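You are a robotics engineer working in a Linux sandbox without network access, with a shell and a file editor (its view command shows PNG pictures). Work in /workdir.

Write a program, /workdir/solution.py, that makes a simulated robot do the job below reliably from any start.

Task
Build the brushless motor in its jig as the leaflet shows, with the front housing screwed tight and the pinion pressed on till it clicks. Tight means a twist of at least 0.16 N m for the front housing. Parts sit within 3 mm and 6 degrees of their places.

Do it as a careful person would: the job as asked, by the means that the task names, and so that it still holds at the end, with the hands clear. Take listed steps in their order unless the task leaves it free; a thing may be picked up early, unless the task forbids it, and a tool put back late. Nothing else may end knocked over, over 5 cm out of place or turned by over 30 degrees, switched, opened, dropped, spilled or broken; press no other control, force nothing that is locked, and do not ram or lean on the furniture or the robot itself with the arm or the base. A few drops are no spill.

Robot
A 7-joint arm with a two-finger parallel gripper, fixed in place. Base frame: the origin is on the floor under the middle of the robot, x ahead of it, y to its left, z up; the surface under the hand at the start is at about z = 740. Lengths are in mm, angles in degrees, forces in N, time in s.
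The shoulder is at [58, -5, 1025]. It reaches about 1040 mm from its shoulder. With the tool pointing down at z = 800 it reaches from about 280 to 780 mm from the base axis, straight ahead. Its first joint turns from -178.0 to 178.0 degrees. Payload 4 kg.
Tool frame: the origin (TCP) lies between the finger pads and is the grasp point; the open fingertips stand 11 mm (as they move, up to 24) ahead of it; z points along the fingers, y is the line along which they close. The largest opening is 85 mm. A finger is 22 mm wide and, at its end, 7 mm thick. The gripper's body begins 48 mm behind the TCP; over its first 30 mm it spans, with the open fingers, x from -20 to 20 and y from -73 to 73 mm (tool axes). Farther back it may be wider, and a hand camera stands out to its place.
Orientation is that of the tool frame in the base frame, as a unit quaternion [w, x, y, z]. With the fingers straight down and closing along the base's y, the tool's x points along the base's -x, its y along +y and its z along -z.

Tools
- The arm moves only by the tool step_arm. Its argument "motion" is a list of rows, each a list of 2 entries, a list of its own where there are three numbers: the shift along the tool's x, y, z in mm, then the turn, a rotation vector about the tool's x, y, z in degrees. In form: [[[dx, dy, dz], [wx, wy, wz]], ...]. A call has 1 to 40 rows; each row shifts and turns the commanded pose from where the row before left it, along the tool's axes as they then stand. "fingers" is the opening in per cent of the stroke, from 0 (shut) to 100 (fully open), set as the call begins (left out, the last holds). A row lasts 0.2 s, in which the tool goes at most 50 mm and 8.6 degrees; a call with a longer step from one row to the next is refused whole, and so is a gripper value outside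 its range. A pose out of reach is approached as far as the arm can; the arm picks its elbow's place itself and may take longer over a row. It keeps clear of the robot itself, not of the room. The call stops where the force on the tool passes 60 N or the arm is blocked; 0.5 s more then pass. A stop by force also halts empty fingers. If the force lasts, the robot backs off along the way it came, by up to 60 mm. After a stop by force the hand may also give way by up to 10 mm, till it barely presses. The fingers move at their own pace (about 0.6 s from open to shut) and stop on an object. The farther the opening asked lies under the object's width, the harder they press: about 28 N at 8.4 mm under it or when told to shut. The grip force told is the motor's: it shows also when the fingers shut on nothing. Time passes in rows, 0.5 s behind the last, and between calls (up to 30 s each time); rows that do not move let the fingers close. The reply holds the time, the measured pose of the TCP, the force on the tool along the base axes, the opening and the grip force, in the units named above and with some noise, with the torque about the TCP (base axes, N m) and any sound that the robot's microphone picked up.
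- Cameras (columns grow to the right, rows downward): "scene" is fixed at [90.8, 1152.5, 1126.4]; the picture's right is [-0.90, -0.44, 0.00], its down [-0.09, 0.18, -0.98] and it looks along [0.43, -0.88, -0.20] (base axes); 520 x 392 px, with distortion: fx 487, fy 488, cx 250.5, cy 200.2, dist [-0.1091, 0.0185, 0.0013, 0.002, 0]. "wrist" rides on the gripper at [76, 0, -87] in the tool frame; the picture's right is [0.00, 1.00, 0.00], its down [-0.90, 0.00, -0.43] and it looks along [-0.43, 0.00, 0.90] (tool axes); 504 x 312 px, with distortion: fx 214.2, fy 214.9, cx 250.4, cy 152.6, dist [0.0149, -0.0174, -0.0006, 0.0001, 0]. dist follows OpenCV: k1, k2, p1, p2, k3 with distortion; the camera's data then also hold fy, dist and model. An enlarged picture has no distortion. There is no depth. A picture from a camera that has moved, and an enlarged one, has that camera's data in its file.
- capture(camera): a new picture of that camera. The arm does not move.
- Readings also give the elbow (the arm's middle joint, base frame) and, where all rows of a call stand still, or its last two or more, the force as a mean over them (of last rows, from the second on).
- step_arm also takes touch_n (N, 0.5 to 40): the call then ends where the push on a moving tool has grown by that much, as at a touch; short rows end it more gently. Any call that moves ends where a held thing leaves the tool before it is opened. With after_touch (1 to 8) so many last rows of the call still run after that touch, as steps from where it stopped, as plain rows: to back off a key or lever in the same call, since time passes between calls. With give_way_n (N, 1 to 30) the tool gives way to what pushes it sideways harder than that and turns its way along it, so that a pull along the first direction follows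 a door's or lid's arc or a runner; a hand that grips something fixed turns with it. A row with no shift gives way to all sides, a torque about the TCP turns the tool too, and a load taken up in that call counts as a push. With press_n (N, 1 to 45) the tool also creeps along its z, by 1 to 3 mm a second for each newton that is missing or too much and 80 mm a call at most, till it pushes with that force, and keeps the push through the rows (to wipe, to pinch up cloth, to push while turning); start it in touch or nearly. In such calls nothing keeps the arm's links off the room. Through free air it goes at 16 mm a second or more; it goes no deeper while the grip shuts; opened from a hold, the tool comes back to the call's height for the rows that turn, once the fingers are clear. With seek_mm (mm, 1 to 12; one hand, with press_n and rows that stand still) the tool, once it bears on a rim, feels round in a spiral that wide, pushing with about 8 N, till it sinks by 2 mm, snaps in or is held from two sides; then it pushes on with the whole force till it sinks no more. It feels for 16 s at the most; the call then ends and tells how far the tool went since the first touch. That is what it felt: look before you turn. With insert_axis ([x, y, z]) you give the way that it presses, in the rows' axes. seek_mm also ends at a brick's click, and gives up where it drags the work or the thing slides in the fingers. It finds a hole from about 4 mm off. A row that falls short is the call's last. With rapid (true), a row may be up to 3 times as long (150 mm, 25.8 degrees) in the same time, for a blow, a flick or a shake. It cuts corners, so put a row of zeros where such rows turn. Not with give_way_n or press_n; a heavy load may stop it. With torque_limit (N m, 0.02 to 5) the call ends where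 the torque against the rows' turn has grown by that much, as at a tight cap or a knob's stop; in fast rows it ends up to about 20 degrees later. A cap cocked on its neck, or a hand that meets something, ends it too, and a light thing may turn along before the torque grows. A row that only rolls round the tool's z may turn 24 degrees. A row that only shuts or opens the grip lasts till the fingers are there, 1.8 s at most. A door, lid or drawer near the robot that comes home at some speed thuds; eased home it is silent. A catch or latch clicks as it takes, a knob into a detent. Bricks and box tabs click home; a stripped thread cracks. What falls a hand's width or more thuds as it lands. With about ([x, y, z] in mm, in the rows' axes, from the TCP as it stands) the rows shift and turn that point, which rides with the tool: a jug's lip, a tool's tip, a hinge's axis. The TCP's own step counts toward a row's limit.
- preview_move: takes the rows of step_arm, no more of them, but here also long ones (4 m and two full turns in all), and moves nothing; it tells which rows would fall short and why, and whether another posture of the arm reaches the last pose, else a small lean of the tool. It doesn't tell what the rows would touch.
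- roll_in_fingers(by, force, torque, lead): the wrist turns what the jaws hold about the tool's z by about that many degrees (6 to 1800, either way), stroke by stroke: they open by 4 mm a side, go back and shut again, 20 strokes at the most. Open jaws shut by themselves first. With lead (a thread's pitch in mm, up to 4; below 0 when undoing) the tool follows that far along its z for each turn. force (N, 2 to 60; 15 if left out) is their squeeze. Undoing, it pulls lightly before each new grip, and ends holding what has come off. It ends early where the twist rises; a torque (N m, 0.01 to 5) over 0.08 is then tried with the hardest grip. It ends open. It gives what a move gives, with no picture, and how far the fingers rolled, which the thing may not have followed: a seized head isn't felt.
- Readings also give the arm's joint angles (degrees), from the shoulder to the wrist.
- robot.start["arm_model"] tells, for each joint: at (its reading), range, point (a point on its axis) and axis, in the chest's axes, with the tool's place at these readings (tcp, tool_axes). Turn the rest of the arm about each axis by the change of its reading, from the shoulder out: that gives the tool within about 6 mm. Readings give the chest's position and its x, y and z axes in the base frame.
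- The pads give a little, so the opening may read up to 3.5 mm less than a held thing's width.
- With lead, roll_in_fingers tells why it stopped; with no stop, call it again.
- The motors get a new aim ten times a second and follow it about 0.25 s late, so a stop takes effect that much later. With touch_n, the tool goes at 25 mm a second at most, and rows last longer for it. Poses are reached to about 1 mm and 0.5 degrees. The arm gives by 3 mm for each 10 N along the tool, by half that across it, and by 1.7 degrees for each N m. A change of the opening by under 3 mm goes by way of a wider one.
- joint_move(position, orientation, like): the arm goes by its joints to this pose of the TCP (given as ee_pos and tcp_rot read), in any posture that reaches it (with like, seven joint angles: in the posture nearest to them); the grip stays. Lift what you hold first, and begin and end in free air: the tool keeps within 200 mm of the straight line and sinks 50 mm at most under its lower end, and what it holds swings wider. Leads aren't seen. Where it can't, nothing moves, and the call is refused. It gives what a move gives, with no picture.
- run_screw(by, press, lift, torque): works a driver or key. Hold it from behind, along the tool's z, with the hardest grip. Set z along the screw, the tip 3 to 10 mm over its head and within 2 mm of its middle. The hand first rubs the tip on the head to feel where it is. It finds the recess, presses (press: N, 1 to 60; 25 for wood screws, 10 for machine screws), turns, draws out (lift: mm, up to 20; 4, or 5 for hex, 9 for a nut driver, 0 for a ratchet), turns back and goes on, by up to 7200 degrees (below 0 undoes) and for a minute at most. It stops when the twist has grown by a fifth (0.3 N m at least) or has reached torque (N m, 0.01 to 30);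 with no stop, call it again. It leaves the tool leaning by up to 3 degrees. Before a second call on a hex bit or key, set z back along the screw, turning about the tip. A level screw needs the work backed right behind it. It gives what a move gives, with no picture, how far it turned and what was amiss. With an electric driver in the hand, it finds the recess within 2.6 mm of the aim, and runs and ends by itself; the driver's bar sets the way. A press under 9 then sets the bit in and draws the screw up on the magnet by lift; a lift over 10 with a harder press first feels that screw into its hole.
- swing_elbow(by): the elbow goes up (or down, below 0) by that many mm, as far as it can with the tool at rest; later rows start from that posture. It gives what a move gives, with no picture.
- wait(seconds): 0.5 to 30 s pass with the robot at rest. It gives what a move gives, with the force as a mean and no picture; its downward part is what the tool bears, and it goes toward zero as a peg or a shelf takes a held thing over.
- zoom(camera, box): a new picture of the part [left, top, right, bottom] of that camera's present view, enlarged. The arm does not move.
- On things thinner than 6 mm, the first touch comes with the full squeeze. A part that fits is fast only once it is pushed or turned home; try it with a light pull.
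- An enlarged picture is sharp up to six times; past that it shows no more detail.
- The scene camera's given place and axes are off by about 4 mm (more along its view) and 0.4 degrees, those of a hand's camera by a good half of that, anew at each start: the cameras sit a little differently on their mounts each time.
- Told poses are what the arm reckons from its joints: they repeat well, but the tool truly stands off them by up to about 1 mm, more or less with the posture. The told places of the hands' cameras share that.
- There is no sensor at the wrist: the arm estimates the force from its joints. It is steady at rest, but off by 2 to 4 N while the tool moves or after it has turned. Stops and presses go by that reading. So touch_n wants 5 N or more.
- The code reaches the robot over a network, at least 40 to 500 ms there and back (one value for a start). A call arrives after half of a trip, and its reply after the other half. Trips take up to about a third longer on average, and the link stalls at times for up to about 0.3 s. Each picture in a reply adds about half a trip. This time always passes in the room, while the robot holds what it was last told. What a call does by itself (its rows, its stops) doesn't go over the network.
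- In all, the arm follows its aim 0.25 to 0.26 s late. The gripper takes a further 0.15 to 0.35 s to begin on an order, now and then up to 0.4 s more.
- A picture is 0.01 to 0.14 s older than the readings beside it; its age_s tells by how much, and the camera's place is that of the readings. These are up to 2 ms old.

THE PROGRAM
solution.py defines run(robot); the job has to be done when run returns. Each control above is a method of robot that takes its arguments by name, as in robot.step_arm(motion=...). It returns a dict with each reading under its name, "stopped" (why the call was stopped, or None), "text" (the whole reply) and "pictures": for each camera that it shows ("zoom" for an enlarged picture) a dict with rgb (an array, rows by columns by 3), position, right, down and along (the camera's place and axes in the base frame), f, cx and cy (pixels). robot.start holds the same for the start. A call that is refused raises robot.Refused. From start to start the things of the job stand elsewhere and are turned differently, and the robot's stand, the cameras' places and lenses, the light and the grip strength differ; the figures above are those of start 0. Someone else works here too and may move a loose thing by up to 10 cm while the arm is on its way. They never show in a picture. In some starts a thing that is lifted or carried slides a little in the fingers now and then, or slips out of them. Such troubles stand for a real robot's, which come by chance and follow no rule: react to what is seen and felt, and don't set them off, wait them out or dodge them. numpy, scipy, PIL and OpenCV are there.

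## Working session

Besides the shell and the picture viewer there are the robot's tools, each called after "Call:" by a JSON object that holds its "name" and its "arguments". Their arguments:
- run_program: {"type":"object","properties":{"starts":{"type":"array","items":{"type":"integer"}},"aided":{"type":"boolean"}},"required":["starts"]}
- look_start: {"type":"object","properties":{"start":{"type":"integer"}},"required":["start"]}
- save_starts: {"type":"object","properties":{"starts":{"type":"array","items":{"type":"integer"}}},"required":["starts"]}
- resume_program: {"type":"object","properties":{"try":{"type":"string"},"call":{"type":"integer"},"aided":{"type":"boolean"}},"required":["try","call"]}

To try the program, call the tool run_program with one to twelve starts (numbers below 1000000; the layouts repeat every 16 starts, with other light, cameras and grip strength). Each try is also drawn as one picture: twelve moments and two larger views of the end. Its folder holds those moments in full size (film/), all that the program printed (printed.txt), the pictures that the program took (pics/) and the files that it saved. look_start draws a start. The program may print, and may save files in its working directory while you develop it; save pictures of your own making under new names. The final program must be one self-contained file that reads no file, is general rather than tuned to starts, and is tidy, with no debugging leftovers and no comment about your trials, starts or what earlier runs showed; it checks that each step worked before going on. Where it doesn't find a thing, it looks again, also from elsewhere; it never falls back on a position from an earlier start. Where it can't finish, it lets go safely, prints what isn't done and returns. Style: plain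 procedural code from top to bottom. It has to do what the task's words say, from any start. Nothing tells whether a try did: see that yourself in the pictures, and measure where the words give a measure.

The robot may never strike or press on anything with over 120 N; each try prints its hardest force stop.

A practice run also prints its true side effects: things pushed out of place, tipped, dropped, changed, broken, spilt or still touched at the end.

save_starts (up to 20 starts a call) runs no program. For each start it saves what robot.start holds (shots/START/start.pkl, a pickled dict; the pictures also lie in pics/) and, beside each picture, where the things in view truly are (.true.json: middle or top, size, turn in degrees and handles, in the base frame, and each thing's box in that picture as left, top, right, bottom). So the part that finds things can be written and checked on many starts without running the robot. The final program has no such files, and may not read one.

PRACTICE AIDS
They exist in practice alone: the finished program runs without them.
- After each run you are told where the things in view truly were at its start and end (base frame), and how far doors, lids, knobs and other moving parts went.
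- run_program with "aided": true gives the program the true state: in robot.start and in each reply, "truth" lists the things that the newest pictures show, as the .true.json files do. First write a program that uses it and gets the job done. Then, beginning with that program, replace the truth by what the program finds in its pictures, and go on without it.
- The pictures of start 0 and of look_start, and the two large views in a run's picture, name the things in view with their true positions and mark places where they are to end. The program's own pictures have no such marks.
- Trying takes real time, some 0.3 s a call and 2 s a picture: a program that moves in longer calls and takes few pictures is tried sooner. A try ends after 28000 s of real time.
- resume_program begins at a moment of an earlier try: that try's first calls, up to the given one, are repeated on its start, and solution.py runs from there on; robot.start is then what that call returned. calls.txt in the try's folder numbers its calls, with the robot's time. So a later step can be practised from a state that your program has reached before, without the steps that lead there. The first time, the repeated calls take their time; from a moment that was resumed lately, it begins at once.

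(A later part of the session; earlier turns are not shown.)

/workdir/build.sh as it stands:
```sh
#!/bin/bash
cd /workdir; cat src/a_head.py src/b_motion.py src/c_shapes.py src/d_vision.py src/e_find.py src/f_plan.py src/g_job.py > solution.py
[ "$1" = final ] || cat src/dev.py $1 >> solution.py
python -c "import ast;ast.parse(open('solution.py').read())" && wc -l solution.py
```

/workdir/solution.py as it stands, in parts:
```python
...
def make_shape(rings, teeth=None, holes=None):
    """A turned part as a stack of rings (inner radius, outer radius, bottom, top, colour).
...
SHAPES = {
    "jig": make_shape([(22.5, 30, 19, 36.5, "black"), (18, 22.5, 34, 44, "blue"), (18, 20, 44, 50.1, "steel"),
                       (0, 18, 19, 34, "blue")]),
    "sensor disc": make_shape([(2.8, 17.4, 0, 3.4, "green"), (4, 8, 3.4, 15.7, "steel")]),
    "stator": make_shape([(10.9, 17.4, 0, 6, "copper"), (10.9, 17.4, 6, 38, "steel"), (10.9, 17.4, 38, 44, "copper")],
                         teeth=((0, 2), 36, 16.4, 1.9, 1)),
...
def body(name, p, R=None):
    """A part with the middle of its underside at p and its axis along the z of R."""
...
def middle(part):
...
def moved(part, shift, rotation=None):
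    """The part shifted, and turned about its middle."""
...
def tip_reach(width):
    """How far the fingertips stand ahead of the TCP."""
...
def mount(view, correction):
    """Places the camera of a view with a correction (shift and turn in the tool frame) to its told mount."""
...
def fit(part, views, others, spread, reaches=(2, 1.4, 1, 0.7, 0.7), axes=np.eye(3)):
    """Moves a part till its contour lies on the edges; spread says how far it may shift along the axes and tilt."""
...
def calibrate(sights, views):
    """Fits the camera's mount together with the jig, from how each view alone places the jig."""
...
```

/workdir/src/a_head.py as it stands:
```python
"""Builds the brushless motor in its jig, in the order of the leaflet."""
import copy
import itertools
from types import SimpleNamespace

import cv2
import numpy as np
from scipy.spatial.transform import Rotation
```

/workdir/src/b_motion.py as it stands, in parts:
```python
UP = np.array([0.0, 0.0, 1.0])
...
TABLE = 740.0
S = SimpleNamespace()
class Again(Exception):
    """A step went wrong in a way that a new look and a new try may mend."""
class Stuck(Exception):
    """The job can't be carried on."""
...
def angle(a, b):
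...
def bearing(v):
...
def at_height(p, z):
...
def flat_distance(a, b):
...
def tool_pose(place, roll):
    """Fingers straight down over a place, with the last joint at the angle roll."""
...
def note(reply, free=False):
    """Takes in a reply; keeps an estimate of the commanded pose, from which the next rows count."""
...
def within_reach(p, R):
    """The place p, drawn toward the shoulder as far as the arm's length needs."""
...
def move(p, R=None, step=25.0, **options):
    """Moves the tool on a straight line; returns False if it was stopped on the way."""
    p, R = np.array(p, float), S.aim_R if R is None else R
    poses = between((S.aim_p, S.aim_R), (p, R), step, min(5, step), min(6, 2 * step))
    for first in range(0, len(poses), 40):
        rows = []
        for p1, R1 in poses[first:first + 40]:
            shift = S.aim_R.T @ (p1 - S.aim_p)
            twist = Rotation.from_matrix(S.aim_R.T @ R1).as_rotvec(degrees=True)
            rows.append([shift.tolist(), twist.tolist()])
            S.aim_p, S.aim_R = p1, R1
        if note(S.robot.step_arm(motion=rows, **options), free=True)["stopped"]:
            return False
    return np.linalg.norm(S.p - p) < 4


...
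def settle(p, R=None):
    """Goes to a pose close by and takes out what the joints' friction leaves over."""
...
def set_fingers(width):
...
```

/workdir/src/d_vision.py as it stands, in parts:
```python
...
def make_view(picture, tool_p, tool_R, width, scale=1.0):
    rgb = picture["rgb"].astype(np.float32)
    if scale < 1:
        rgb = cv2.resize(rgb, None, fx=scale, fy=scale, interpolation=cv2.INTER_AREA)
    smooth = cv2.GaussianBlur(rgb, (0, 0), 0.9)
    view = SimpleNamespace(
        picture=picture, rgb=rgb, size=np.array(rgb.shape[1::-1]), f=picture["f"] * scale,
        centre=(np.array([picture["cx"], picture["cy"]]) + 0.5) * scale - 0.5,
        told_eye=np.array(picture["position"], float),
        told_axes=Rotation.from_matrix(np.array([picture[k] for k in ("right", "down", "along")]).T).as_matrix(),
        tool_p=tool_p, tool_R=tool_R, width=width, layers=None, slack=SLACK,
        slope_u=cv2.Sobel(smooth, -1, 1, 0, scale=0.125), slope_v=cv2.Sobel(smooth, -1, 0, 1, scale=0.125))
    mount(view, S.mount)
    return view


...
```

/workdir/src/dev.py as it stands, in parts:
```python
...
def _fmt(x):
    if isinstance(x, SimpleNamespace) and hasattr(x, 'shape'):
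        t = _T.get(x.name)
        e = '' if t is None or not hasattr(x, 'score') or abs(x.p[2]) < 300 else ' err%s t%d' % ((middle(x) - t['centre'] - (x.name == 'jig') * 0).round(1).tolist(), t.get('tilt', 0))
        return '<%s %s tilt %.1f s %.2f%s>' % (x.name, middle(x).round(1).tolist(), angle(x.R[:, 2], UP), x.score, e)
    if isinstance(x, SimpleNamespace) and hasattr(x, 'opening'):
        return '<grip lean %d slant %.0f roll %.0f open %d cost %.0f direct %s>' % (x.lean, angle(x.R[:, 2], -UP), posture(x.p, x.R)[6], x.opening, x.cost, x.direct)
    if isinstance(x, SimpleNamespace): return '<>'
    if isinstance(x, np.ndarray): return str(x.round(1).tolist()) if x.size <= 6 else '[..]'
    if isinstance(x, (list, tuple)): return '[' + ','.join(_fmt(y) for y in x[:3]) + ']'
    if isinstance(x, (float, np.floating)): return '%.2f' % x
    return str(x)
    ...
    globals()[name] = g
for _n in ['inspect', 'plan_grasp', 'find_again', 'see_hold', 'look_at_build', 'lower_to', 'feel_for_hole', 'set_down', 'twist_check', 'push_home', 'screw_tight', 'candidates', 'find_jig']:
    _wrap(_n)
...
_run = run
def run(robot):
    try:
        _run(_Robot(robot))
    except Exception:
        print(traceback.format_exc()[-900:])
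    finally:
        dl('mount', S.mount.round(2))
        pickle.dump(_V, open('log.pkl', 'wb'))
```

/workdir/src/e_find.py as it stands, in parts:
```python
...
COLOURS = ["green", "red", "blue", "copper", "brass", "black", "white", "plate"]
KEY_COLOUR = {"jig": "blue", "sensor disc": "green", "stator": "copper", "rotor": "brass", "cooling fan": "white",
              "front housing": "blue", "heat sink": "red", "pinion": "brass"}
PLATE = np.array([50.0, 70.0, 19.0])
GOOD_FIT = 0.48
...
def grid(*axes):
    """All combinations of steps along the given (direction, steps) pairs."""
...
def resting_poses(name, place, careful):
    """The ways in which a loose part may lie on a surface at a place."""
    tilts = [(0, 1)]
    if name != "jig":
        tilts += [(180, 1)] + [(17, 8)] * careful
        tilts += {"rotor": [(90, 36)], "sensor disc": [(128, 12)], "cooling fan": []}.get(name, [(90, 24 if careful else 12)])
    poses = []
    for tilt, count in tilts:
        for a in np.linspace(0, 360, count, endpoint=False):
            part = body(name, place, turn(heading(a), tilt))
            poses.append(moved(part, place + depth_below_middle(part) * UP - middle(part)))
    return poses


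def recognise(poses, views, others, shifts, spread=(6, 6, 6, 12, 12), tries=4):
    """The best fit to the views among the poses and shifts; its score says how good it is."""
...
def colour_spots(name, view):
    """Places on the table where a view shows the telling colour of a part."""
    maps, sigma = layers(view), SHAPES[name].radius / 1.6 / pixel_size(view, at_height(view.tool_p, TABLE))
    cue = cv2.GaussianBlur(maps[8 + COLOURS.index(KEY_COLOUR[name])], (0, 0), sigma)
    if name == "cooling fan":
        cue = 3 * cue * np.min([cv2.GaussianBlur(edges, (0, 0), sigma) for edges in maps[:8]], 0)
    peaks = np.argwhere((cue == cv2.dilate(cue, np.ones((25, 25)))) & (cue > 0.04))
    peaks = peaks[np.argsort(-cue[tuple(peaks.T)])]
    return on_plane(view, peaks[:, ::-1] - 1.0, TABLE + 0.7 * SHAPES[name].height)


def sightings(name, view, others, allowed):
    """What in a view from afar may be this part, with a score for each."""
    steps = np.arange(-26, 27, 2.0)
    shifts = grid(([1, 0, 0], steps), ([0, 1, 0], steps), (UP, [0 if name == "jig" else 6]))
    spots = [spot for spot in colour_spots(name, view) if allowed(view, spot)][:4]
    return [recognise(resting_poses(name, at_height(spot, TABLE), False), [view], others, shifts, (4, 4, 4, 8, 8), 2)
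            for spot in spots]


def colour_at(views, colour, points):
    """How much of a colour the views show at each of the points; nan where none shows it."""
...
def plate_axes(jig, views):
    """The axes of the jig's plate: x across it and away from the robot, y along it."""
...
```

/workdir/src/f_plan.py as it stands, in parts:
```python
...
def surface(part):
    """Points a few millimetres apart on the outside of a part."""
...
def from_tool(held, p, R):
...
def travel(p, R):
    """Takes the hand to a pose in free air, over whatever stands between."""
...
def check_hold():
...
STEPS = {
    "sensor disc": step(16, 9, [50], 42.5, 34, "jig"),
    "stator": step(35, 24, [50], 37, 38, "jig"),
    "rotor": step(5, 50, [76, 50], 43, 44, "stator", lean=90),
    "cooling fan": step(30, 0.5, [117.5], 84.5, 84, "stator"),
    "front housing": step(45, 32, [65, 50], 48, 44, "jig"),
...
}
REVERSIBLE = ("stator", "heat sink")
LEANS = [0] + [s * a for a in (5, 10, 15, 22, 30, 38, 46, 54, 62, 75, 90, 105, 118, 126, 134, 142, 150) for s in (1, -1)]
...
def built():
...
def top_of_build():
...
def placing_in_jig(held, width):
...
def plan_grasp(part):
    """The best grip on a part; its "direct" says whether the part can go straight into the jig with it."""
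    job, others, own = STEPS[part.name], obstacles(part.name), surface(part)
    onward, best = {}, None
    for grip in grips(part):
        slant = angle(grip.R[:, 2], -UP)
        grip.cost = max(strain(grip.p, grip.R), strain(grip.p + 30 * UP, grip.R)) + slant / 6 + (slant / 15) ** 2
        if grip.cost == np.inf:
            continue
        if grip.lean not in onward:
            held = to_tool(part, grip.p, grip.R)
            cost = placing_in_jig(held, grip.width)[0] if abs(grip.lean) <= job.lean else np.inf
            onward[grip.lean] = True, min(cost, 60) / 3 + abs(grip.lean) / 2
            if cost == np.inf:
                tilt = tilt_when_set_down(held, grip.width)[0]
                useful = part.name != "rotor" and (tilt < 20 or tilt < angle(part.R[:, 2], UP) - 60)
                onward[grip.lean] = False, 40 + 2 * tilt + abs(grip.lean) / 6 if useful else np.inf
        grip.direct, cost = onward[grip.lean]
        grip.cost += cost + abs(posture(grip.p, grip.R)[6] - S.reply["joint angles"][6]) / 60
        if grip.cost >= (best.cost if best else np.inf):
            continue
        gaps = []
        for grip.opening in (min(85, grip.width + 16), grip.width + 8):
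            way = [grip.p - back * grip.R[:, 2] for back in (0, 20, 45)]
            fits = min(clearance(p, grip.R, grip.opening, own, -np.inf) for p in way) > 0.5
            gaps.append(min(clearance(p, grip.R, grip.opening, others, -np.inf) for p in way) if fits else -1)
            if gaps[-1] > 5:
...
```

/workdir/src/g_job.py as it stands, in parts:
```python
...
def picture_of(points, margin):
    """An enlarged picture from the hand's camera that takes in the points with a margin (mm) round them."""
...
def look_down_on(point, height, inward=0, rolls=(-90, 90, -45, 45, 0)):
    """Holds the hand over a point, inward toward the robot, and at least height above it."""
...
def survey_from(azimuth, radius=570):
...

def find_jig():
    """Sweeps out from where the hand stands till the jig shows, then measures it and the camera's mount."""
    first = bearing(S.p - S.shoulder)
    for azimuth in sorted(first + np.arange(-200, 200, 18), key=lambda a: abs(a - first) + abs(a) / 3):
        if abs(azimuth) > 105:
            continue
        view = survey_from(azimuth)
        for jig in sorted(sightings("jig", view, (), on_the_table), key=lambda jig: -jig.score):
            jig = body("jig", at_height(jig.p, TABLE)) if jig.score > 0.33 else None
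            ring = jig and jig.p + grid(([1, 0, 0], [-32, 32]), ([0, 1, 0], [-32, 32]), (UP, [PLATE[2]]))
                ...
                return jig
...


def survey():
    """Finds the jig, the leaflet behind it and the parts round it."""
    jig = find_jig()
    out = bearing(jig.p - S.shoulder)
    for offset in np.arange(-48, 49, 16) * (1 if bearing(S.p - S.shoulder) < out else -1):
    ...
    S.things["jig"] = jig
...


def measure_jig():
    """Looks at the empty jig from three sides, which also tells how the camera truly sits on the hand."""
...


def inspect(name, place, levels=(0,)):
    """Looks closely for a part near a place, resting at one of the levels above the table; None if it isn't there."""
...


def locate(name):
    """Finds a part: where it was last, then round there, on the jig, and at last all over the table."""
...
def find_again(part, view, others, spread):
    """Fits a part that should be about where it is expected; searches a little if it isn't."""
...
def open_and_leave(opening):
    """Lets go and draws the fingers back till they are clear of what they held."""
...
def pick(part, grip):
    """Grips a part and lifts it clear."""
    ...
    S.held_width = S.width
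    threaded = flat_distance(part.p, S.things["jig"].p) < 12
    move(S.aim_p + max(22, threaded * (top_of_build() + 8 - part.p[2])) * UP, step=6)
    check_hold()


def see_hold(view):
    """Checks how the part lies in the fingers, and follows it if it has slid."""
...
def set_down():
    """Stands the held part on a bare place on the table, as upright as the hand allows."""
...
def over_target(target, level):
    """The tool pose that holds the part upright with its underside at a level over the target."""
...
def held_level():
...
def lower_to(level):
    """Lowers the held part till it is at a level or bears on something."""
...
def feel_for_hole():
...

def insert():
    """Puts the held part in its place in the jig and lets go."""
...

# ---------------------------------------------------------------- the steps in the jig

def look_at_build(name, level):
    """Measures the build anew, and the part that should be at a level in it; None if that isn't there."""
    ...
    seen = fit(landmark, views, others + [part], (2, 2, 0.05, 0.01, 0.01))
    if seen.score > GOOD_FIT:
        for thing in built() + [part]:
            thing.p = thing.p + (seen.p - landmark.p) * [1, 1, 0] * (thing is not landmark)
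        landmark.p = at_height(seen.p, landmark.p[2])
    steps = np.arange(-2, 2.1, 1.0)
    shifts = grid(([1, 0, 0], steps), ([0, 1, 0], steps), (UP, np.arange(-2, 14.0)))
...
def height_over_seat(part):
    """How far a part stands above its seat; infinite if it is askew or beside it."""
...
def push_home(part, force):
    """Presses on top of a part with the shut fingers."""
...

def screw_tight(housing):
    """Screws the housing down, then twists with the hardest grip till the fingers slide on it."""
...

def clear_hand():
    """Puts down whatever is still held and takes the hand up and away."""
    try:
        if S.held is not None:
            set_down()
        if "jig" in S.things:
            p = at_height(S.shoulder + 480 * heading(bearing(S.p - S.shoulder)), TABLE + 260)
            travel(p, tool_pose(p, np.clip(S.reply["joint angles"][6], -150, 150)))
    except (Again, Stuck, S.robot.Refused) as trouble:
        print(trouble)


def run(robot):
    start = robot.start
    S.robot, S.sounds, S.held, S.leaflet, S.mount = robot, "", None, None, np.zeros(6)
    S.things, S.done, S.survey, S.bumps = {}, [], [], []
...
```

```bash
cd /workdir && grep -n "TABLE = \|^import" src/*.py; sed -i 's/slack=SLACK/slack=0.3/' src/d_vision.py; sed -i '/^SLACK/d' src/a_head.py; OMP_NUM_THREADS=1 python /tmp/t15.py 0 > /tmp/o0 & OMP_NUM_THREADS=1 python /tmp/t15.py 1 > /tmp/o1; wait; paste /tmp/o0 /tmp/o1 | cut -c1-200; OMP_NUM_THREADS=1 python /tmp/t13.py | cut -c1-200
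```

```text
src/a_head.py:2:import copy
src/a_head.py:3:import itertools
src/a_head.py:6:import cv2
src/a_head.py:7:import numpy as np
src/b_motion.py:5:TABLE = 740.0
src/dev.py:4:import pickle, time, traceback, functools
('sensor disc', 0.01) mean z -0.49 sd [0.52 0.33 0.67] tilt 0.3 score 0.71 min 0.68	('sensor disc', 0.01) mean z 0.36 sd [0.19 0.37 0.38] tilt 0.3 score 0.71 min 0.66
('sensor disc', 0.15) mean z -0.25 sd [0.48 0.35 0.54] tilt 0.3 score 0.72 min 0.70	('sensor disc', 0.15) mean z 0.38 sd [0.19 0.34 0.28] tilt 0.2 score 0.73 min 0.71
('sensor disc', 0.3) mean z 0.06 sd [0.44 0.37 0.39] tilt 0.3 score 0.72 min 0.70	('sensor disc', 0.3) mean z 0.40 sd [0.19 0.33 0.21] tilt 0.2 score 0.73 min 0.71
('sensor disc', 0.6) mean z 0.30 sd [0.42 0.38 0.3 ] tilt 0.3 score 0.72 min 0.70	('sensor disc', 0.6) mean z 0.42 sd [0.19 0.33 0.2 ] tilt 0.2 score 0.73 min 0.71
('stator', 0.01) mean z -0.02 sd [0.31 0.37 0.37] tilt 0.3 score 0.67 min 0.60	('stator', 0.01) mean z 0.17 sd [0.25 0.22 0.57] tilt 0.4 score 0.67 min 0.60
('stator', 0.15) mean z -0.43 sd [0.34 0.31 0.21] tilt 0.3 score 0.69 min 0.64	('stator', 0.15) mean z -0.21 sd [0.21 0.22 0.42] tilt 0.4 score 0.70 min 0.66
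('stator', 0.3) mean z -0.85 sd [0.42 0.36 0.36] tilt 0.3 score 0.70 min 0.67	('stator', 0.3) mean z -0.51 sd [0.2  0.22 0.33] tilt 0.4 score 0.71 min 0.66
('stator', 0.6) mean z -1.11 sd [0.51 0.49 0.61] tilt 0.3 score 0.70 min 0.67	('stator', 0.6) mean z -0.71 sd [0.19 0.24 0.3 ] tilt 0.4 score 0.71 min 0.66
('rotor', 0.01) mean z -0.29 sd [0.39 0.35 0.45] tilt 0.3 score 0.70 min 0.64	('rotor', 0.01) mean z -0.09 sd [0.43 0.4  0.35] tilt 0.4 score 0.70 min 0.67
('rotor', 0.15) mean z -0.28 sd [0.39 0.35 0.44] tilt 0.3 score 0.71 min 0.67	('rotor', 0.15) mean z -0.09 sd [0.39 0.36 0.26] tilt 0.4 score 0.72 min 0.68
('rotor', 0.3) mean z -0.33 sd [0.38 0.34 0.35] tilt 0.3 score 0.72 min 0.68	('rotor', 0.3) mean z -0.13 sd [0.37 0.34 0.23] tilt 0.5 score 0.72 min 0.69
('rotor', 0.6) mean z -0.42 sd [0.38 0.32 0.3 ] tilt 0.3 score 0.72 min 0.68	('rotor', 0.6) mean z -0.20 sd [0.37 0.32 0.29] tilt 0.5 score 0.73 min 0.69
('cooling fan', 0.01) mean z 0.25 sd [0.43 0.43 0.52] tilt 0.4 score 0.79 min 0.74	('cooling fan', 0.01) mean z 0.62 sd [0.3  0.34 0.28] tilt 0.4 score 0.79 min 0.74
('cooling fan', 0.15) mean z 0.26 sd [0.39 0.41 0.37] tilt 0.3 score 0.82 min 0.82	('cooling fan', 0.15) mean z 0.60 sd [0.29 0.36 0.17] tilt 0.3 score 0.83 min 0.82
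('cooling fan', 0.3) mean z 0.25 sd [0.35 0.4  0.22] tilt 0.3 score 0.83 min 0.82	('cooling fan', 0.3) mean z 0.51 sd [0.26 0.36 0.11] tilt 0.3 score 0.83 min 0.82
('cooling fan', 0.6) mean z 0.22 sd [0.31 0.4  0.21] tilt 0.3 score 0.83 min 0.82	('cooling fan', 0.6) mean z 0.43 sd [0.23 0.36 0.18] tilt 0.3 score 0.83 min 0.82
('front housing', 0.01) mean z -0.05 sd [0.45 0.18 0.37] tilt 0.2 score 0.74 min 0.71	('front housing', 0.01) mean z 0.22 sd [0.32 0.27 0.24] tilt 0.2 score 0.74 min 0.67
('front housing', 0.15) mean z -0.12 sd [0.48 0.2  0.22] tilt 0.2 score 0.76 min 0.72	('front housing', 0.15) mean z 0.02 sd [0.28 0.24 0.11] tilt 0.2 score 0.77 min 0.75
('front housing', 0.3) mean z -0.13 sd [0.48 0.2  0.19] tilt 0.2 score 0.76 min 0.71	('front housing', 0.3) mean z -0.03 sd [0.28 0.23 0.1 ] tilt 0.2 score 0.77 min 0.75
('front housing', 0.6) mean z -0.14 sd [0.49 0.2  0.19] tilt 0.2 score 0.76 min 0.71	('front housing', 0.6) mean z -0.05 sd [0.27 0.23 0.1 ] tilt 0.2 score 0.77 min 0.75
('heat sink', 0.01) mean z -0.24 sd [0.28 0.37 0.32] tilt 0.4 score 0.81 min 0.76	('heat sink', 0.01) mean z 0.22 sd [0.34 0.33 0.28] tilt 0.3 score 0.76 min 0.71
('heat sink', 0.15) mean z -0.23 sd [0.29 0.37 0.28] tilt 0.3 score 0.84 min 0.82	('heat sink', 0.15) mean z 0.10 sd [0.34 0.29 0.17] tilt 0.3 score 0.84 min 0.82
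('heat sink', 0.3) mean z -0.22 sd [0.29 0.37 0.27] tilt 0.3 score 0.84 min 0.82	('heat sink', 0.3) mean z 0.05 sd [0.35 0.29 0.16] tilt 0.3 score 0.85 min 0.82
('heat sink', 0.6) mean z -0.22 sd [0.29 0.37 0.27] tilt 0.3 score 0.84 min 0.82	('heat sink', 0.6) mean z 0.04 sd [0.35 0.29 0.15] tilt 0.3 score 0.85 min 0.82
('pinion', 0.01) mean z -0.28 sd [0.32 0.39 0.47] tilt 0.6 score 0.78 min 0.74	('pinion', 0.01) mean z 0.42 sd [0.36 0.41 0.43] tilt 0.4 score 0.81 min 0.76
('pinion', 0.15) mean z -0.37 sd [0.31 0.44 0.39] tilt 0.4 score 0.83 min 0.82	('pinion', 0.15) mean z 0.26 sd [0.36 0.39 0.34] tilt 0.4 score 0.83 min 0.82
('pinion', 0.3) mean z -0.50 sd [0.31 0.43 0.3 ] tilt 0.4 score 0.83 min 0.82	('pinion', 0.3) mean z 0.03 sd [0.37 0.35 0.24] tilt 0.4 score 0.83 min 0.82
('pinion', 0.6) mean z -0.63 sd [0.31 0.43 0.23] tilt 0.4 score 0.83 min 0.82	('pinion', 0.6) mean z -0.23 sd [0.37 0.31 0.12] tilt 0.4 score 0.83 min 0.82
[ 2.54 -0.6  -3.47 -0.06 -0.   -0.01]
[([0.2, -0.5, 0.0], np.float64(0.0), np.float64(0.67)), ([0.3, -0.2, -0.6], np.float64(1.2), np.float64(0.65)), ([0.9, -0.4, -1.1], np.float64(0.3), np.float64(0.65))] [np.float64(0.45), np.float64(0.
[([0.2, -0.5, 0.0], np.float64(180.0), np.float64(0.66)), ([0.3, -0.3, -0.6], np.float64(178.8), np.float64(0.65)), ([0.9, -0.4, -1.1], np.float64(179.7), np.float64(0.65))] [np.float64(0.44), np.floa
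[([-1.3, 5.5, 4.1], np.float64(17.0), np.float64(0.42)), ([0.5, 1.1, -0.2], np.float64(3.9), np.float64(0.58)), ([0.8, -0.3, -1.0], np.float64(0.4), np.float64(0.65))] [np.float64(0.44), np.float64(0.
[([3.2, -5.0, 4.1], np.float64(17.0), np.float64(0.38)), ([4.3, -5.4, -0.3], np.float64(17.8), np.float64(0.47)), ([4.4, -5.4, -0.4], np.float64(18.1), np.float64(0.26))] [np.float64(0.2), np.float64(
from truth [ 0.9 -0.3 -1. ] 0.3 0.6503656993973064 [np.float64(0.44), np.float64(0.42)]
  single [ 0.81 -0.7  -0.  ] 0.6679111248965588 [348.4 330.7 960.1] 0.135
  single [ 0.29  0.22 -0.  ] 0.5852015130963732 [413.4 385.9 960.5] 0.133
[ 2.54 -0.6  -3.47 -0.06 -0.   -0.01]
[([0.2, 1.0, 0.0], np.float64(0.0), np.float64(0.49)), ([0.6, 0.7, -0.2], np.float64(1.0), np.float64(0.6)), ([0.5, 1.0, -0.7], np.float64(0.6), np.float64(0.59))] [np.float64(0.46), np.float64(0.44)]
[([0.2, 1.0, 0.0], np.float64(180.0), np.float64(0.49)), ([0.6, 0.8, -0.3], np.float64(179.1), np.float64(0.59)), ([0.5, 1.0, -0.7], np.float64(179.4), np.float64(0.59))] [np.float64(0.46), np.float64
[([6.2, -0.5, 4.1], np.float64(17.0), np.float64(0.42)), ([2.8, 0.1, 0.6], np.float64(7.4), np.float64(0.55)), ([1.5, -0.0, 0.7], np.float64(3.7), np.float64(0.44))] [np.float64(0.43), np.float64(0.42
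[([-4.3, 4.0, 4.1], np.float64(17.0), np.float64(0.36)), ([-4.3, 4.5, 3.0], np.float64(19.4), np.float64(0.44)), ([-4.5, 4.8, 2.7], np.float64(20.4), np.float64(0.27))] [np.float64(0.19), np.float64(0
from truth [ 0.5  0.9 -0.5] 0.6 0.5908516489916174 [np.float64(0.48), np.float64(0.47)]
  single [ 0.69  0.6  -0.  ] 0.5614415666109357 [434.5 228.8 959.7] 0.123
  single [ 0.16  0.74 -0.  ] 0.5686885508726542 [498.5 283.3 960. ] 0.132
```

```bash
cd /workdir && python - <<'EOF'
p='src/g_job.py'; s=open(p).read()
def swap(start,end,new):
    global s
    a=s.index(start); b=s.index(end,a); s=s[:a]+new+s[b:]

swap("def find_jig():","def survey():",'''def whole_build():
    """The jig and the parts in it as one thing."""
    levels = {"jig": 0, **{name: STEPS[name].seat for name in S.done}}
    SHAPES["build"] = make_shape([(*ring[:2], *(ring[2:] + level), colour) for name, level in levels.items()
                                  for ring, colour in zip(SHAPES[name].rings, SHAPES[name].colours)])
    return "build"


def find_jig(first):
    """Sweeps to both sides from a bearing till the jig shows on its plate; gives the place of its foot."""
    corners = grid(([1, 0, 0], [-32, 32]), ([0, 1, 0], [-32, 32]), (UP, [PLATE[2]]))
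    for azimuth in sorted(first + np.arange(-198, 200, 18), key=lambda a: abs(a - first) + abs(a) / 3):
        if abs(azimuth) < 105:
            view = survey_from(azimuth)
            for jig in sorted(sightings(whole_build(), view, (), on_the_table), key=lambda jig: -jig.score):
                if jig.score > 0.33 and np.nansum(colour_at([view], "plate", jig.p + corners)) > 1.5:
                    return at_height(jig.p, TABLE)
    raise Stuck("the jig is nowhere to be seen")


''')
s=s.replace('''    jig = find_jig()
    out''','''    jig = body("jig", find_jig(bearing(S.p - S.shoulder)))
    out''')

swap("def measure_jig():","def inspect(",'''def shift_build(shift):
    for part in built():
        part.p = part.p + shift * [1, 1, 0]


def check_jig():
    """Makes sure of where the jig stands, and finds it anew if it has been moved."""
    steps = np.arange(-15, 16, 1.5)
    shifts = grid(([1, 0, 0], steps), ([0, 1, 0], steps))
    others = lambda: [from_tool(S.held, S.p, S.R)] if S.held else []
    for _ in range(3):
        build = body(whole_build(), S.things["jig"].p)
        look_down_on(build.p, build.shape.height + 110, 45)
        view = picture_of(surface(build), 20)
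        seen = recognise([moved(build, dz * UP) for dz in (0, -4, 4)], [view], others(), shifts, (3, 3, 1, 0.01, 0.01))
        if seen.score > 0.4:
            return shift_build(seen.p - build.p)
        shift_build(find_jig(bearing(build.p - S.shoulder) + 4) - build.p)
        S.jig_axes = plate_axes(S.things["jig"], S.survey[-1:])
    raise Stuck("the jig can't be made out")


def measure_jig():
    """Looks at the empty jig from three sides, which also tells how the camera truly sits on the hand."""
    steps = np.arange(-14, 15.0)
    shifts = grid(([1, 0, 0], steps), ([0, 1, 0], steps))
    for _ in range(3):
        jig, views = S.things["jig"], []
        for roll in (-120, 0, 120):
            look_down_on(jig.p, 135, rolls=[roll])
            views.append(picture_of(surface(jig), 14))
        poses = [moved(jig, dz * UP) for dz in (-6, -3, 0, 3, 6)]
        sights = [recognise(poses, [view], (), shifts, (3, 3, 3, 0.01, 0.01)) for view in views]
        if min(sight.score for sight in sights) > 0.45:
            S.things["jig"] = calibrate(sights, views)
            for view in S.survey:
                mount(view, S.mount)
            return
        check_jig()
    raise Stuck("the jig can't be made out")


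''')

s=s.replace('''    threaded = flat_distance(part.p, S.things["jig"].p) < 12
    move(S.aim_p + max(22, threaded * (top_of_build() + 8 - part.p[2])) * UP, step=6)
    check_hold()
''','''    start, in_jig = S.aim_p, flat_distance(part.p, S.things["jig"].p) < 12
    rise = top_of_build() + 8 - part.p[2] if in_jig else 0
    lifted = move(start + max(22, rise) * UP, step=2 if in_jig else 4, touch_n=8)
    check_hold()
    if not lifted and S.p[2] < start[2] + 12:
        move(start, step=2)
        open_and_leave(grip.opening)
        raise Again(f"the {name} is held fast")
''')

swap("def insert():","# ---------------------------------------------------------------- the steps",'''def aim_over_jig():
    """Holds the part over the build and sees both in one picture; gives where to put it, or None if the hold is bad."""
    name = S.held.name
    job, jig = STEPS[name], S.things["jig"]
    cost, p, R = placing_in_jig(S.held, S.width)
    if cost == np.inf or angle(S.held.R[:, 2], -UP) > job.lean + 8:
        return None
    travel(p + (top_of_build() + 14 - (p + R @ S.held.p)[2]) * UP, R)
    landmark = S.things[job.landmark]
    view = picture_of(np.concatenate([surface(from_tool(S.held, S.p, S.R)), surface(landmark)]), 5)
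    if not see_hold(view):
        return None
    others = [part for part in built() if part is not landmark] + [from_tool(S.held, S.p, S.R)]
    seen = find_again(landmark, view, others, (2, 2, 0.05, 0.01, 0.01))
    if seen.score < 0.35:
        raise Again("the jig isn't where it was")
    aim = jig.p
    if name == "cooling fan":
        aim = S.things["rotor"].p + S.things["rotor"].R[:, 2] * SHAPES["rotor"].height
    return aim + seen.p - landmark.p


def insert():
    """Lowers the held part into the jig and lets go; False, and it is still held, if it won't go in."""
    job, foot = STEPS[S.held.name], S.things["jig"].p[2]
    for _ in range(3):
        target = aim_over_jig()
        if target is None:
            break
        settle(*over_target(target, top_of_build() + 6 - foot))
        if held_level() > job.catches[0] + 8 and lower_to(job.catches[0] + 3):
            settle(*over_target(target, job.catches[0] + 3))
        for catch in job.catches:
            if not lower_to(max(job.release, catch - 7)):
                feel_for_hole()
        if held_level() > job.release + 1:
            lower_to(job.release)
        if held_level() < job.catches[0] - 4:
            if S.reply["stopped"]:
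                move(S.p + 0.8 * UP)
            open_and_leave(min(85, S.width + 12))
            return True
        move(S.p + (top_of_build() + 14 - foot - held_level()) * UP, step=4)
        check_hold()
    return False


''')

s=s.replace('''    if seen.score > GOOD_FIT:
        for thing in built() + [part]:
            thing.p = thing.p + (seen.p - landmark.p) * [1, 1, 0] * (thing is not landmark)
        landmark.p = at_height(seen.p, landmark.p[2])
''','''    if seen.score > GOOD_FIT:
        shift_build(seen.p - landmark.p)
        part.p = S.things["jig"].p + level * UP
''')

swap("def screw_tight(housing):","def clear_hand():",'''def reach_round(housing, roll):
    """Brings the open fingers down round the housing where it stands on the build."""
    job = STEPS[housing.name]
    p = at_height(housing.p, housing.p[2] + job.low + tip_reach(job.width))
    set_fingers(job.width + 14)
    travel(p + 45 * UP, tool_pose(p, roll))
    seen = find_again(housing, picture_of(surface(housing), 6), built(), (2, 2, 0.1, 0.1, 0.1))
    p = at_height(middle(seen), p[2])
    if seen.score < GOOD_FIT - 0.08 or not move(p + 5 * UP, step=4, touch_n=7):
        raise Again("the front housing isn't where it was")
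    settle(p)


def screw(housing, degrees):
    """Turns the housing on its thread, till the twist rises; below 0 undoes it."""
    reach_round(housing, 0)
    for _ in range(4 if degrees > 0 else 1):
        if note(S.robot.roll_in_fingers(by=degrees, lead=np.sign(degrees) * PITCH, torque=0.22, force=20))["stopped"]:
            break
    set_fingers(STEPS[housing.name].width + 14)
    move(S.p + 45 * UP, step=8)


def twist_check(housing):
    """Twists the housing on with the hardest grip; True once it stands still while the fingers slide round it."""
    def look():
        return fit(housing, [picture_of(surface(housing), 5)], built(), (1, 1, 0.5, 0.1, 0.1))

    reach_round(housing, 45)
    after = look()
    for _ in range(5):
        set_fingers(0)
        note(S.robot.step_arm(motion=[[[0, 0, 0], [0, 0, 2]]] * 10, torque_limit=0.6))
        set_fingers(STEPS[housing.name].width + 14)
        before, after = after, look()
        turned = (bearing(before.R[:, 0]) - bearing(after.R[:, 0]) + 20) % 60 - 20
        tight = turned < 3 and min(before.score, after.score) > GOOD_FIT - 0.08
        if tight:
            break
    move(S.p + 45 * UP, step=8)
    return tight


def screw_tight(housing):
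    """Screws the housing down till it is seen to be home and tight; False if its thread doesn't take."""
    for _ in range(3):
        screw(housing, 1200)
        housing = look_at_build(housing.name, STEPS[housing.name].seat)
        if housing is None:
            raise Again("the front housing isn't where it was")
        if height_over_seat(housing) < IN_PLACE and twist_check(housing):
            return True
    if height_over_seat(housing) < IN_PLACE:
        raise Stuck("the front housing doesn't get tight")
    screw(housing, -720)
    return False


def finish(part):
    """Does what a part needs once it is in the jig; True when it is home."""
    if part.name == "front housing":
        return height_over_seat(part) < 7.5 and screw_tight(part)
    if part.name == "pinion" and "snap" not in S.sounds and height_over_seat(part) < 12:
        for force in (15, 25, 40):
            push_home(part, force)
            if "snap" in S.sounds:
                break
        part = look_at_build(part.name, STEPS[part.name].seat)
    return abs(height_over_seat(part)) < IN_PLACE


def recover():
    """After a mishap: takes the hand straight up and makes sure of the jig."""
    move(within_reach(at_height(S.p, max(S.p[2], TABLE + 200)), S.R), step=10)
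    check_hold()
    check_jig()


def install(name):
    """Works on one part till it is seen to be home, from wherever it is found."""
    job, part, troubled = STEPS[name], None, False
    S.sounds, S.bumps = "", []
    for _ in range(12):
        try:
            if troubled:
                recover()
            troubled = False
            if S.held is None:
                part = part or locate(name)
                if finish(part):
                    return
                part = S.things[name]
                grip = plan_grasp(part)
                if grip is not None:
                    pick(part, grip)
                elif flat_distance(middle(part), S.things["jig"].p) < 8:
                    push_home(part, 8)
                else:
                    raise Stuck(f"there is no way to grip the {name}")
            if S.held is None or insert():
                part = look_at_build(name, job.release + 1 if name == "front housing" else job.seat)
            else:
                set_down()
                part = None
        except Again as trouble:
            print(f"{trouble}; looking again")
            part, troubled = None, True
    raise Stuck(f"the {name} doesn't go into its place")


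''')

swap("def clear_hand():","def run(robot):",'''def clear_hand():
    """Puts down whatever is still held and takes the hand up and away."""
    try:
        if S.held is not None:
            set_down()
    except (Again, Stuck) as trouble:
        print(trouble)
    if S.held is not None:
        move(at_height(S.p, TABLE), step=3, touch_n=6)
        open_and_leave(min(85, S.width + 12))
    p = at_height(S.p, max(S.p[2], TABLE + 260))
    move(within_reach(p, S.R), step=15)


''')
open(p,'w').write(s)

p='src/e_find.py'; s=open(p).read()
s=s.replace('KEY_COLOUR = {"jig": "blue",','KEY_COLOUR = {"build": "blue",').replace('if name != "jig":','if name != "build":').replace('0 if name == "jig" else 6','0 if name == "build" else 6')
s=s.replace("TABLE + 0.7 * SHAPES[name].height)","TABLE + 0.7 * SHAPES[name].height)")
open(p,'w').write(s)

p='src/f_plan.py'; s=open(p).read()
s=s.replace('REVERSIBLE = (','IN_PLACE, PITCH = 2.2, 1.5\nREVERSIBLE = (')
s=s.replace('''"""The best grip on a part; its "direct" says whether the part can go straight into the jig with it."""''','''"""The best grip on a part: one that takes it straight into the jig, or else one to stand it up elsewhere."""''')
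s=s.replace("onward[grip.lean] = True, min(","onward[grip.lean] = min(").replace("onward[grip.lean] = False, 40","onward[grip.lean] = 40")
s=s.replace('''        grip.direct, cost = onward[grip.lean]
        grip.cost += cost + abs''','''        grip.cost += onward[grip.lean] + abs''')
open(p,'w').write(s)

p='src/b_motion.py'; s=open(p).read()
s=s.replace('''        if note(S.robot.step_arm(motion=rows, **options), free=True)["stopped"]:
            return False
''','''        stopped = note(S.robot.step_arm(motion=rows, **options), free=True)["stopped"]
        if stopped and S.held is None and "left the tool" in stopped:
            return move(p, R, step, **options)
        if stopped:
            return False
''')
open(p,'w').write(s)

p='src/dev.py'; s=open(p).read()
s=s.replace(" cost %.0f direct %s>'"," cost %.0f>'").replace("x.cost, x.direct)","x.cost)").replace("'screw_tight', 'candidates', 'find_jig']","'screw_tight', 'screw', 'candidates', 'find_jig', 'check_jig', 'aim_over_jig']")
s=s.replace("' err%s t%d' % (","' err%s t%d y%d' % (").replace("t.get('tilt', 0))","t.get('tilt', 0), t.get('yaw', 0))")
open(p,'w').write(s)
EOF
./build.sh; python -m pyflakes solution.py 2>/dev/null | head
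```

```text
1523 solution.py
```

Call:
{"name": "run_program", "arguments": {"starts": [2,3,4,5,6,7,10,12], "aided": true}}

```text
start 2: the program ran to its end; ended at 725 s after 339 calls; force stops 0; side effects: none; picture: runs/015_start2/film.png
truly, at the start (base frame, mm): sensor disc middle [748.0, 184.0, 748.0], turned -156.0 degrees; stator middle [707.0, 536.0, 762.0], turned 18.0 degrees; rotor middle [504.0, -23.0, 777.0], turned -143.0 degrees; cooling fan middle [595.0, -80.0, 761.0], turned -90.0 degrees; heat sink middle [634.0, 421.0, 761.0], turned -131.0 degrees; front housing middle [682.0, 40.0, 776.0], turned 165.0 degrees; brass pinion middle [677.0, -58.0, 756.0], turned 41.0 degrees; motor jig middle [645.0, 170.0, 765.0], turned -90.0 degrees; stator board middle [645.0, 380.0, 744.0], turned -90.0 degrees
truly, at the end (base frame, mm): heat sink middle [644.0, 170.0, 790.0], turned -152.0 degrees; front housing middle [645.0, 170.0, 812.0], turned 179.0 degrees; brass pinion middle [645.0, 170.0, 852.0], turned 62.0 degrees; motor jig middle [645.0, 170.0, 765.0], turned -90.0 degrees; rotor board middle [645.0, -40.0, 751.0], turned -90.0 degrees; stator board middle [645.0, 380.0, 744.0], turned -90.0 degrees; motor leaflet middle [915.0, 142.0, 873.0], turned -88.0 degrees
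the sensor disc is in place
the stator is in place
the rotor is in place
the cooling fan is in place
the front housing is in place
the heat sink is in place
the pinion is in place

start 3: the program ran to its end; ended at 405 s after 243 calls; force stops 0; side effects: none; picture: runs/015_start3/film.png
truly, at the start (base frame, mm): sensor disc middle [633.0, 367.0, 756.0], turned -112.0 degrees; stator middle [431.0, 241.0, 762.0], turned 73.0 degrees; rotor middle [444.0, -139.0, 750.0], turned 99.0 degrees; cooling fan middle [552.0, -217.0, 761.0], turned -79.0 degrees; heat sink middle [554.0, 237.0, 761.0], turned -73.0 degrees; front housing middle [628.0, -126.0, 776.0], turned -79.0 degrees; brass pinion middle [618.0, -187.0, 756.0], turned 161.0 degrees; rotor board middle [593.0, -168.0, 751.0], turned -79.0 degrees; motor jig middle [595.0, 70.0, 765.0], turned -90.0 degrees; motor leaflet middle [850.0, 72.0, 873.0], turned -88.0 degrees
truly, at the end (base frame, mm): sensor disc middle [595.0, 70.0, 782.0], turned -138.0 degrees; stator middle [595.0, 70.0, 800.0], turned 48.0 degrees; rotor middle [484.0, 61.0, 750.0], turned 176.0 degrees; cooling fan middle [552.0, -217.0, 761.0], turned -79.0 degrees; heat sink middle [554.0, 237.0, 761.0], turned -73.0 degrees; front housing middle [628.0, -126.0, 776.0], turned -79.0 degrees; brass pinion middle [618.0, -187.0, 756.0], turned 161.0 degrees; motor jig middle [595.0, 70.0, 765.0], turned -90.0 degrees; motor leaflet middle [850.0, 72.0, 873.0], turned -88.0 degrees; stator board middle [595.0, 280.0, 744.0], turned -90.0 degrees; rotor board middle [593.0, -168.0, 751.0], turned -79.0 degrees
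the sensor disc is in place
the stator is in place
the rotor is nowhere to be seen. Not done: rotor, cooling fan, front housing, heat sink, pinion

start 4: the program ran to its end; ended at 550 s after 331 calls; force stops 0; side effects: none; picture: runs/015_start4/film.png
truly, at the start (base frame, mm): sensor disc middle [700.0, 244.0, 748.0], turned 40.0 degrees; stator middle [686.0, 464.0, 770.0], turned -103.0 degrees; rotor middle [453.0, 360.0, 777.0], turned 95.0 degrees; cooling fan middle [547.0, -53.0, 761.0], turned -87.0 degrees; heat sink middle [347.0, 376.0, 753.0], turned 59.0 degrees; front housing middle [637.0, 43.0, 776.0], turned -106.0 degrees; brass pinion middle [632.0, -56.0, 756.0], turned -87.0 degrees; motor jig middle [595.0, 220.0, 765.0], turned -90.0 degrees; stator board middle [612.0, 437.0, 744.0], turned -88.0 degrees
truly, at the end (base frame, mm): heat sink middle [595.0, 220.0, 790.0], turned 30.0 degrees; front housing middle [595.0, 220.0, 812.0], turned -87.0 degrees; brass pinion middle [595.0, 220.0, 852.0], turned -59.0 degrees; motor jig middle [595.0, 220.0, 765.0], turned -90.0 degrees; rotor board middle [594.0, -10.0, 751.0], turned -87.0 degrees; stator board middle [612.0, 437.0, 744.0], turned -88.0 degrees; motor leaflet middle [858.0, 237.0, 873.0], turned -89.0 degrees
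the sensor disc is in place
the stator is in place
the rotor is in place
the cooling fan is in place
the front housing is in place
the heat sink is in place
the pinion is in place

start 5: the program ran to its end; ended at 567 s after 361 calls; force stops 0; side effects: none; picture: runs/015_start5/film.png
truly, at the start (base frame, mm): sensor disc middle [704.0, 176.0, 756.0], turned 4.0 degrees; stator middle [622.0, 169.0, 770.0], turned 49.0 degrees; rotor middle [666.0, -398.0, 777.0], turned 32.0 degrees; cooling fan middle [545.0, -330.0, 761.0], turned -90.0 degrees; heat sink middle [716.0, -13.0, 753.0], turned 174.0 degrees; front housing middle [637.0, -255.0, 776.0], turned -90.0 degrees; brass pinion middle [639.0, -319.0, 756.0], turned -151.0 degrees; rotor board middle [595.0, -290.0, 751.0], turned -90.0 degrees; motor jig middle [595.0, -80.0, 765.0], turned -90.0 degrees; motor leaflet middle [863.0, -84.0, 873.0], turned -90.0 degrees; stator board middle [627.0, 129.0, 744.0], turned -87.0 degrees
truly, at the end (base frame, mm): heat sink middle [595.0, -79.0, 790.0], turned 166.0 degrees; front housing middle [595.0, -80.0, 812.0], turned -75.0 degrees; brass pinion middle [595.0, -80.0, 852.0], turned -131.0 degrees; motor jig middle [595.0, -80.0, 765.0], turned -90.0 degrees; stator board middle [627.0, 129.0, 744.0], turned -87.0 degrees; rotor board middle [595.0, -290.0, 751.0], turned -90.0 degrees; motor leaflet middle [863.0, -84.0, 873.0], turned -90.0 degrees
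the sensor disc is no longer where it was; looking again
the sensor disc is in place
the stator is in place
the rotor is in place
the cooling fan is in place
the front housing is in place
the heat sink is in place
the pinion is in place

start 6: the program ran to its end; ended at 600 s after 373 calls; force stops 0; side effects: none; picture: runs/015_start6/film.png
truly, at the start (base frame, mm): sensor disc middle [695.0, 254.0, 753.0], turned 177.0 degrees; stator middle [512.0, 303.0, 770.0], turned 57.0 degrees; rotor middle [703.0, -20.0, 777.0], turned 101.0 degrees; cooling fan middle [533.0, -123.0, 761.0], turned -82.0 degrees; heat sink middle [444.0, 447.0, 753.0], turned 51.0 degrees; front housing middle [613.0, -35.0, 776.0], turned -82.0 degrees; brass pinion middle [615.0, -86.0, 756.0], turned 81.0 degrees; rotor board middle [577.0, -76.0, 751.0], turned -82.0 degrees; motor jig middle [595.0, 120.0, 765.0], turned -90.0 degrees
truly, at the end (base frame, mm): heat sink middle [595.0, 120.0, 790.0], turned 14.0 degrees; front housing middle [595.0, 120.0, 812.0], turned -75.0 degrees; brass pinion middle [595.0, 120.0, 852.0], turned 103.0 degrees; motor jig middle [595.0, 120.0, 765.0], turned -90.0 degrees; rotor board middle [577.0, -76.0, 751.0], turned -82.0 degrees; stator board middle [595.0, 330.0, 744.0], turned -90.0 degrees; motor leaflet middle [848.0, 205.0, 873.0], turned -88.0 degrees
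the sensor disc is in place
the stator is in place
the rotor is in place
the cooling fan is in place
the front housing is no longer where it was; looking again
the front housing is in place
the heat sink is in place
the pinion is in place

start 7: the program ran to its end; ended at 537 s after 344 calls; force stops 0; side effects: none; picture: runs/015_start7/film.png
truly, at the start (base frame, mm): sensor disc middle [440.0, 309.0, 748.0], turned 70.0 degrees; stator middle [426.0, 217.0, 762.0], turned -1.0 degrees; rotor middle [493.0, -239.0, 785.0], turned 44.0 degrees; cooling fan middle [524.0, -189.0, 761.0], turned -89.0 degrees; heat sink middle [698.0, 8.0, 753.0], turned 86.0 degrees; front housing middle [635.0, -86.0, 776.0], turned -177.0 degrees; brass pinion middle [609.0, -196.0, 756.0], turned -89.0 degrees; rotor board middle [574.0, -149.0, 751.0], turned -89.0 degrees; motor jig middle [595.0, 70.0, 765.0], turned -90.0 degrees
truly, at the end (base frame, mm): heat sink middle [595.0, 71.0, 790.0], turned 94.0 degrees; front housing middle [595.0, 70.0, 812.0], turned -161.0 degrees; brass pinion middle [595.0, 70.0, 852.0], turned -61.0 degrees; motor jig middle [595.0, 70.0, 765.0], turned -90.0 degrees; rotor board middle [574.0, -149.0, 751.0], turned -89.0 degrees; stator board middle [627.0, 275.0, 744.0], turned -83.0 degrees; motor leaflet middle [859.0, 7.0, 873.0], turned -91.0 degrees
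the sensor disc is in place
the stator is in place
the rotor is in place
the cooling fan is in place
the front housing is in place
the heat sink is in place
the pinion is in place

start 10: the program ran to its end; ended at 624 s after 366 calls; force stops 0; side effects: none; picture: runs/015_start10/film.png
truly, at the start (base frame, mm): sensor disc middle [704.0, 349.0, 753.0], turned -13.0 degrees; stator middle [491.0, 471.0, 762.0], turned 87.0 degrees; rotor middle [730.0, -93.0, 777.0], turned -1.0 degrees; cooling fan middle [543.0, -127.0, 761.0], turned -87.0 degrees; heat sink middle [415.0, 202.0, 753.0], turned -169.0 degrees; front housing middle [632.0, 50.0, 763.0], turned 176.0 degrees; brass pinion middle [628.0, -130.0, 756.0], turned -87.0 degrees; rotor board middle [591.0, -84.0, 751.0], turned -87.0 degrees
truly, at the end (base frame, mm): heat sink middle [595.0, 170.0, 790.0], turned -180.0 degrees; front housing middle [595.0, 170.0, 812.0], turned -74.0 degrees; brass pinion middle [595.0, 170.0, 852.0], turned -57.0 degrees; motor jig middle [595.0, 170.0, 765.0], turned -90.0 degrees; stator board middle [599.0, 361.0, 744.0], turned -80.0 degrees; rotor board middle [591.0, -84.0, 751.0], turned -87.0 degrees; motor leaflet middle [851.0, 180.0, 873.0], turned -93.0 degrees
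the sensor disc is in place
the stator is in place
the rotor is in place
the cooling fan is in place
the front housing is in place
the heat sink is in place
the pinion is in place

start 12: the program ran to its end; ended at 745 s after 416 calls; force stops 0; side effects: none; picture: runs/015_start12/film.png
truly, at the start (base frame, mm): sensor disc middle [549.0, 367.0, 756.0], turned 97.0 degrees; stator middle [697.0, 143.0, 762.0], turned 179.0 degrees; rotor middle [589.0, -178.0, 777.0], turned -131.0 degrees; cooling fan middle [516.0, -56.0, 761.0], turned -99.0 degrees; heat sink middle [706.0, 476.0, 759.0], turned 43.0 degrees; front housing middle [614.0, -26.0, 776.0], turned -24.0 degrees; brass pinion middle [599.0, -77.0, 756.0], turned -99.0 degrees
truly, at the end (base frame, mm): heat sink middle [595.0, 170.0, 790.0], turned -15.0 degrees; front housing middle [595.0, 170.0, 812.0], turned -3.0 degrees; brass pinion middle [595.0, 170.0, 852.0], turned -73.0 degrees; motor jig middle [595.0, 170.0, 765.0], turned -90.0 degrees; rotor board middle [572.0, -24.0, 751.0], turned -99.0 degrees; stator board middle [621.0, 396.0, 744.0], turned -82.0 degrees; motor leaflet middle [856.0, 171.0, 873.0], turned -91.0 degrees
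the sensor disc is in place
the stator is in place
the rotor is in place
the cooling fan is in place
the front housing is in place
the heat sink is in place
the pinion is in place
```

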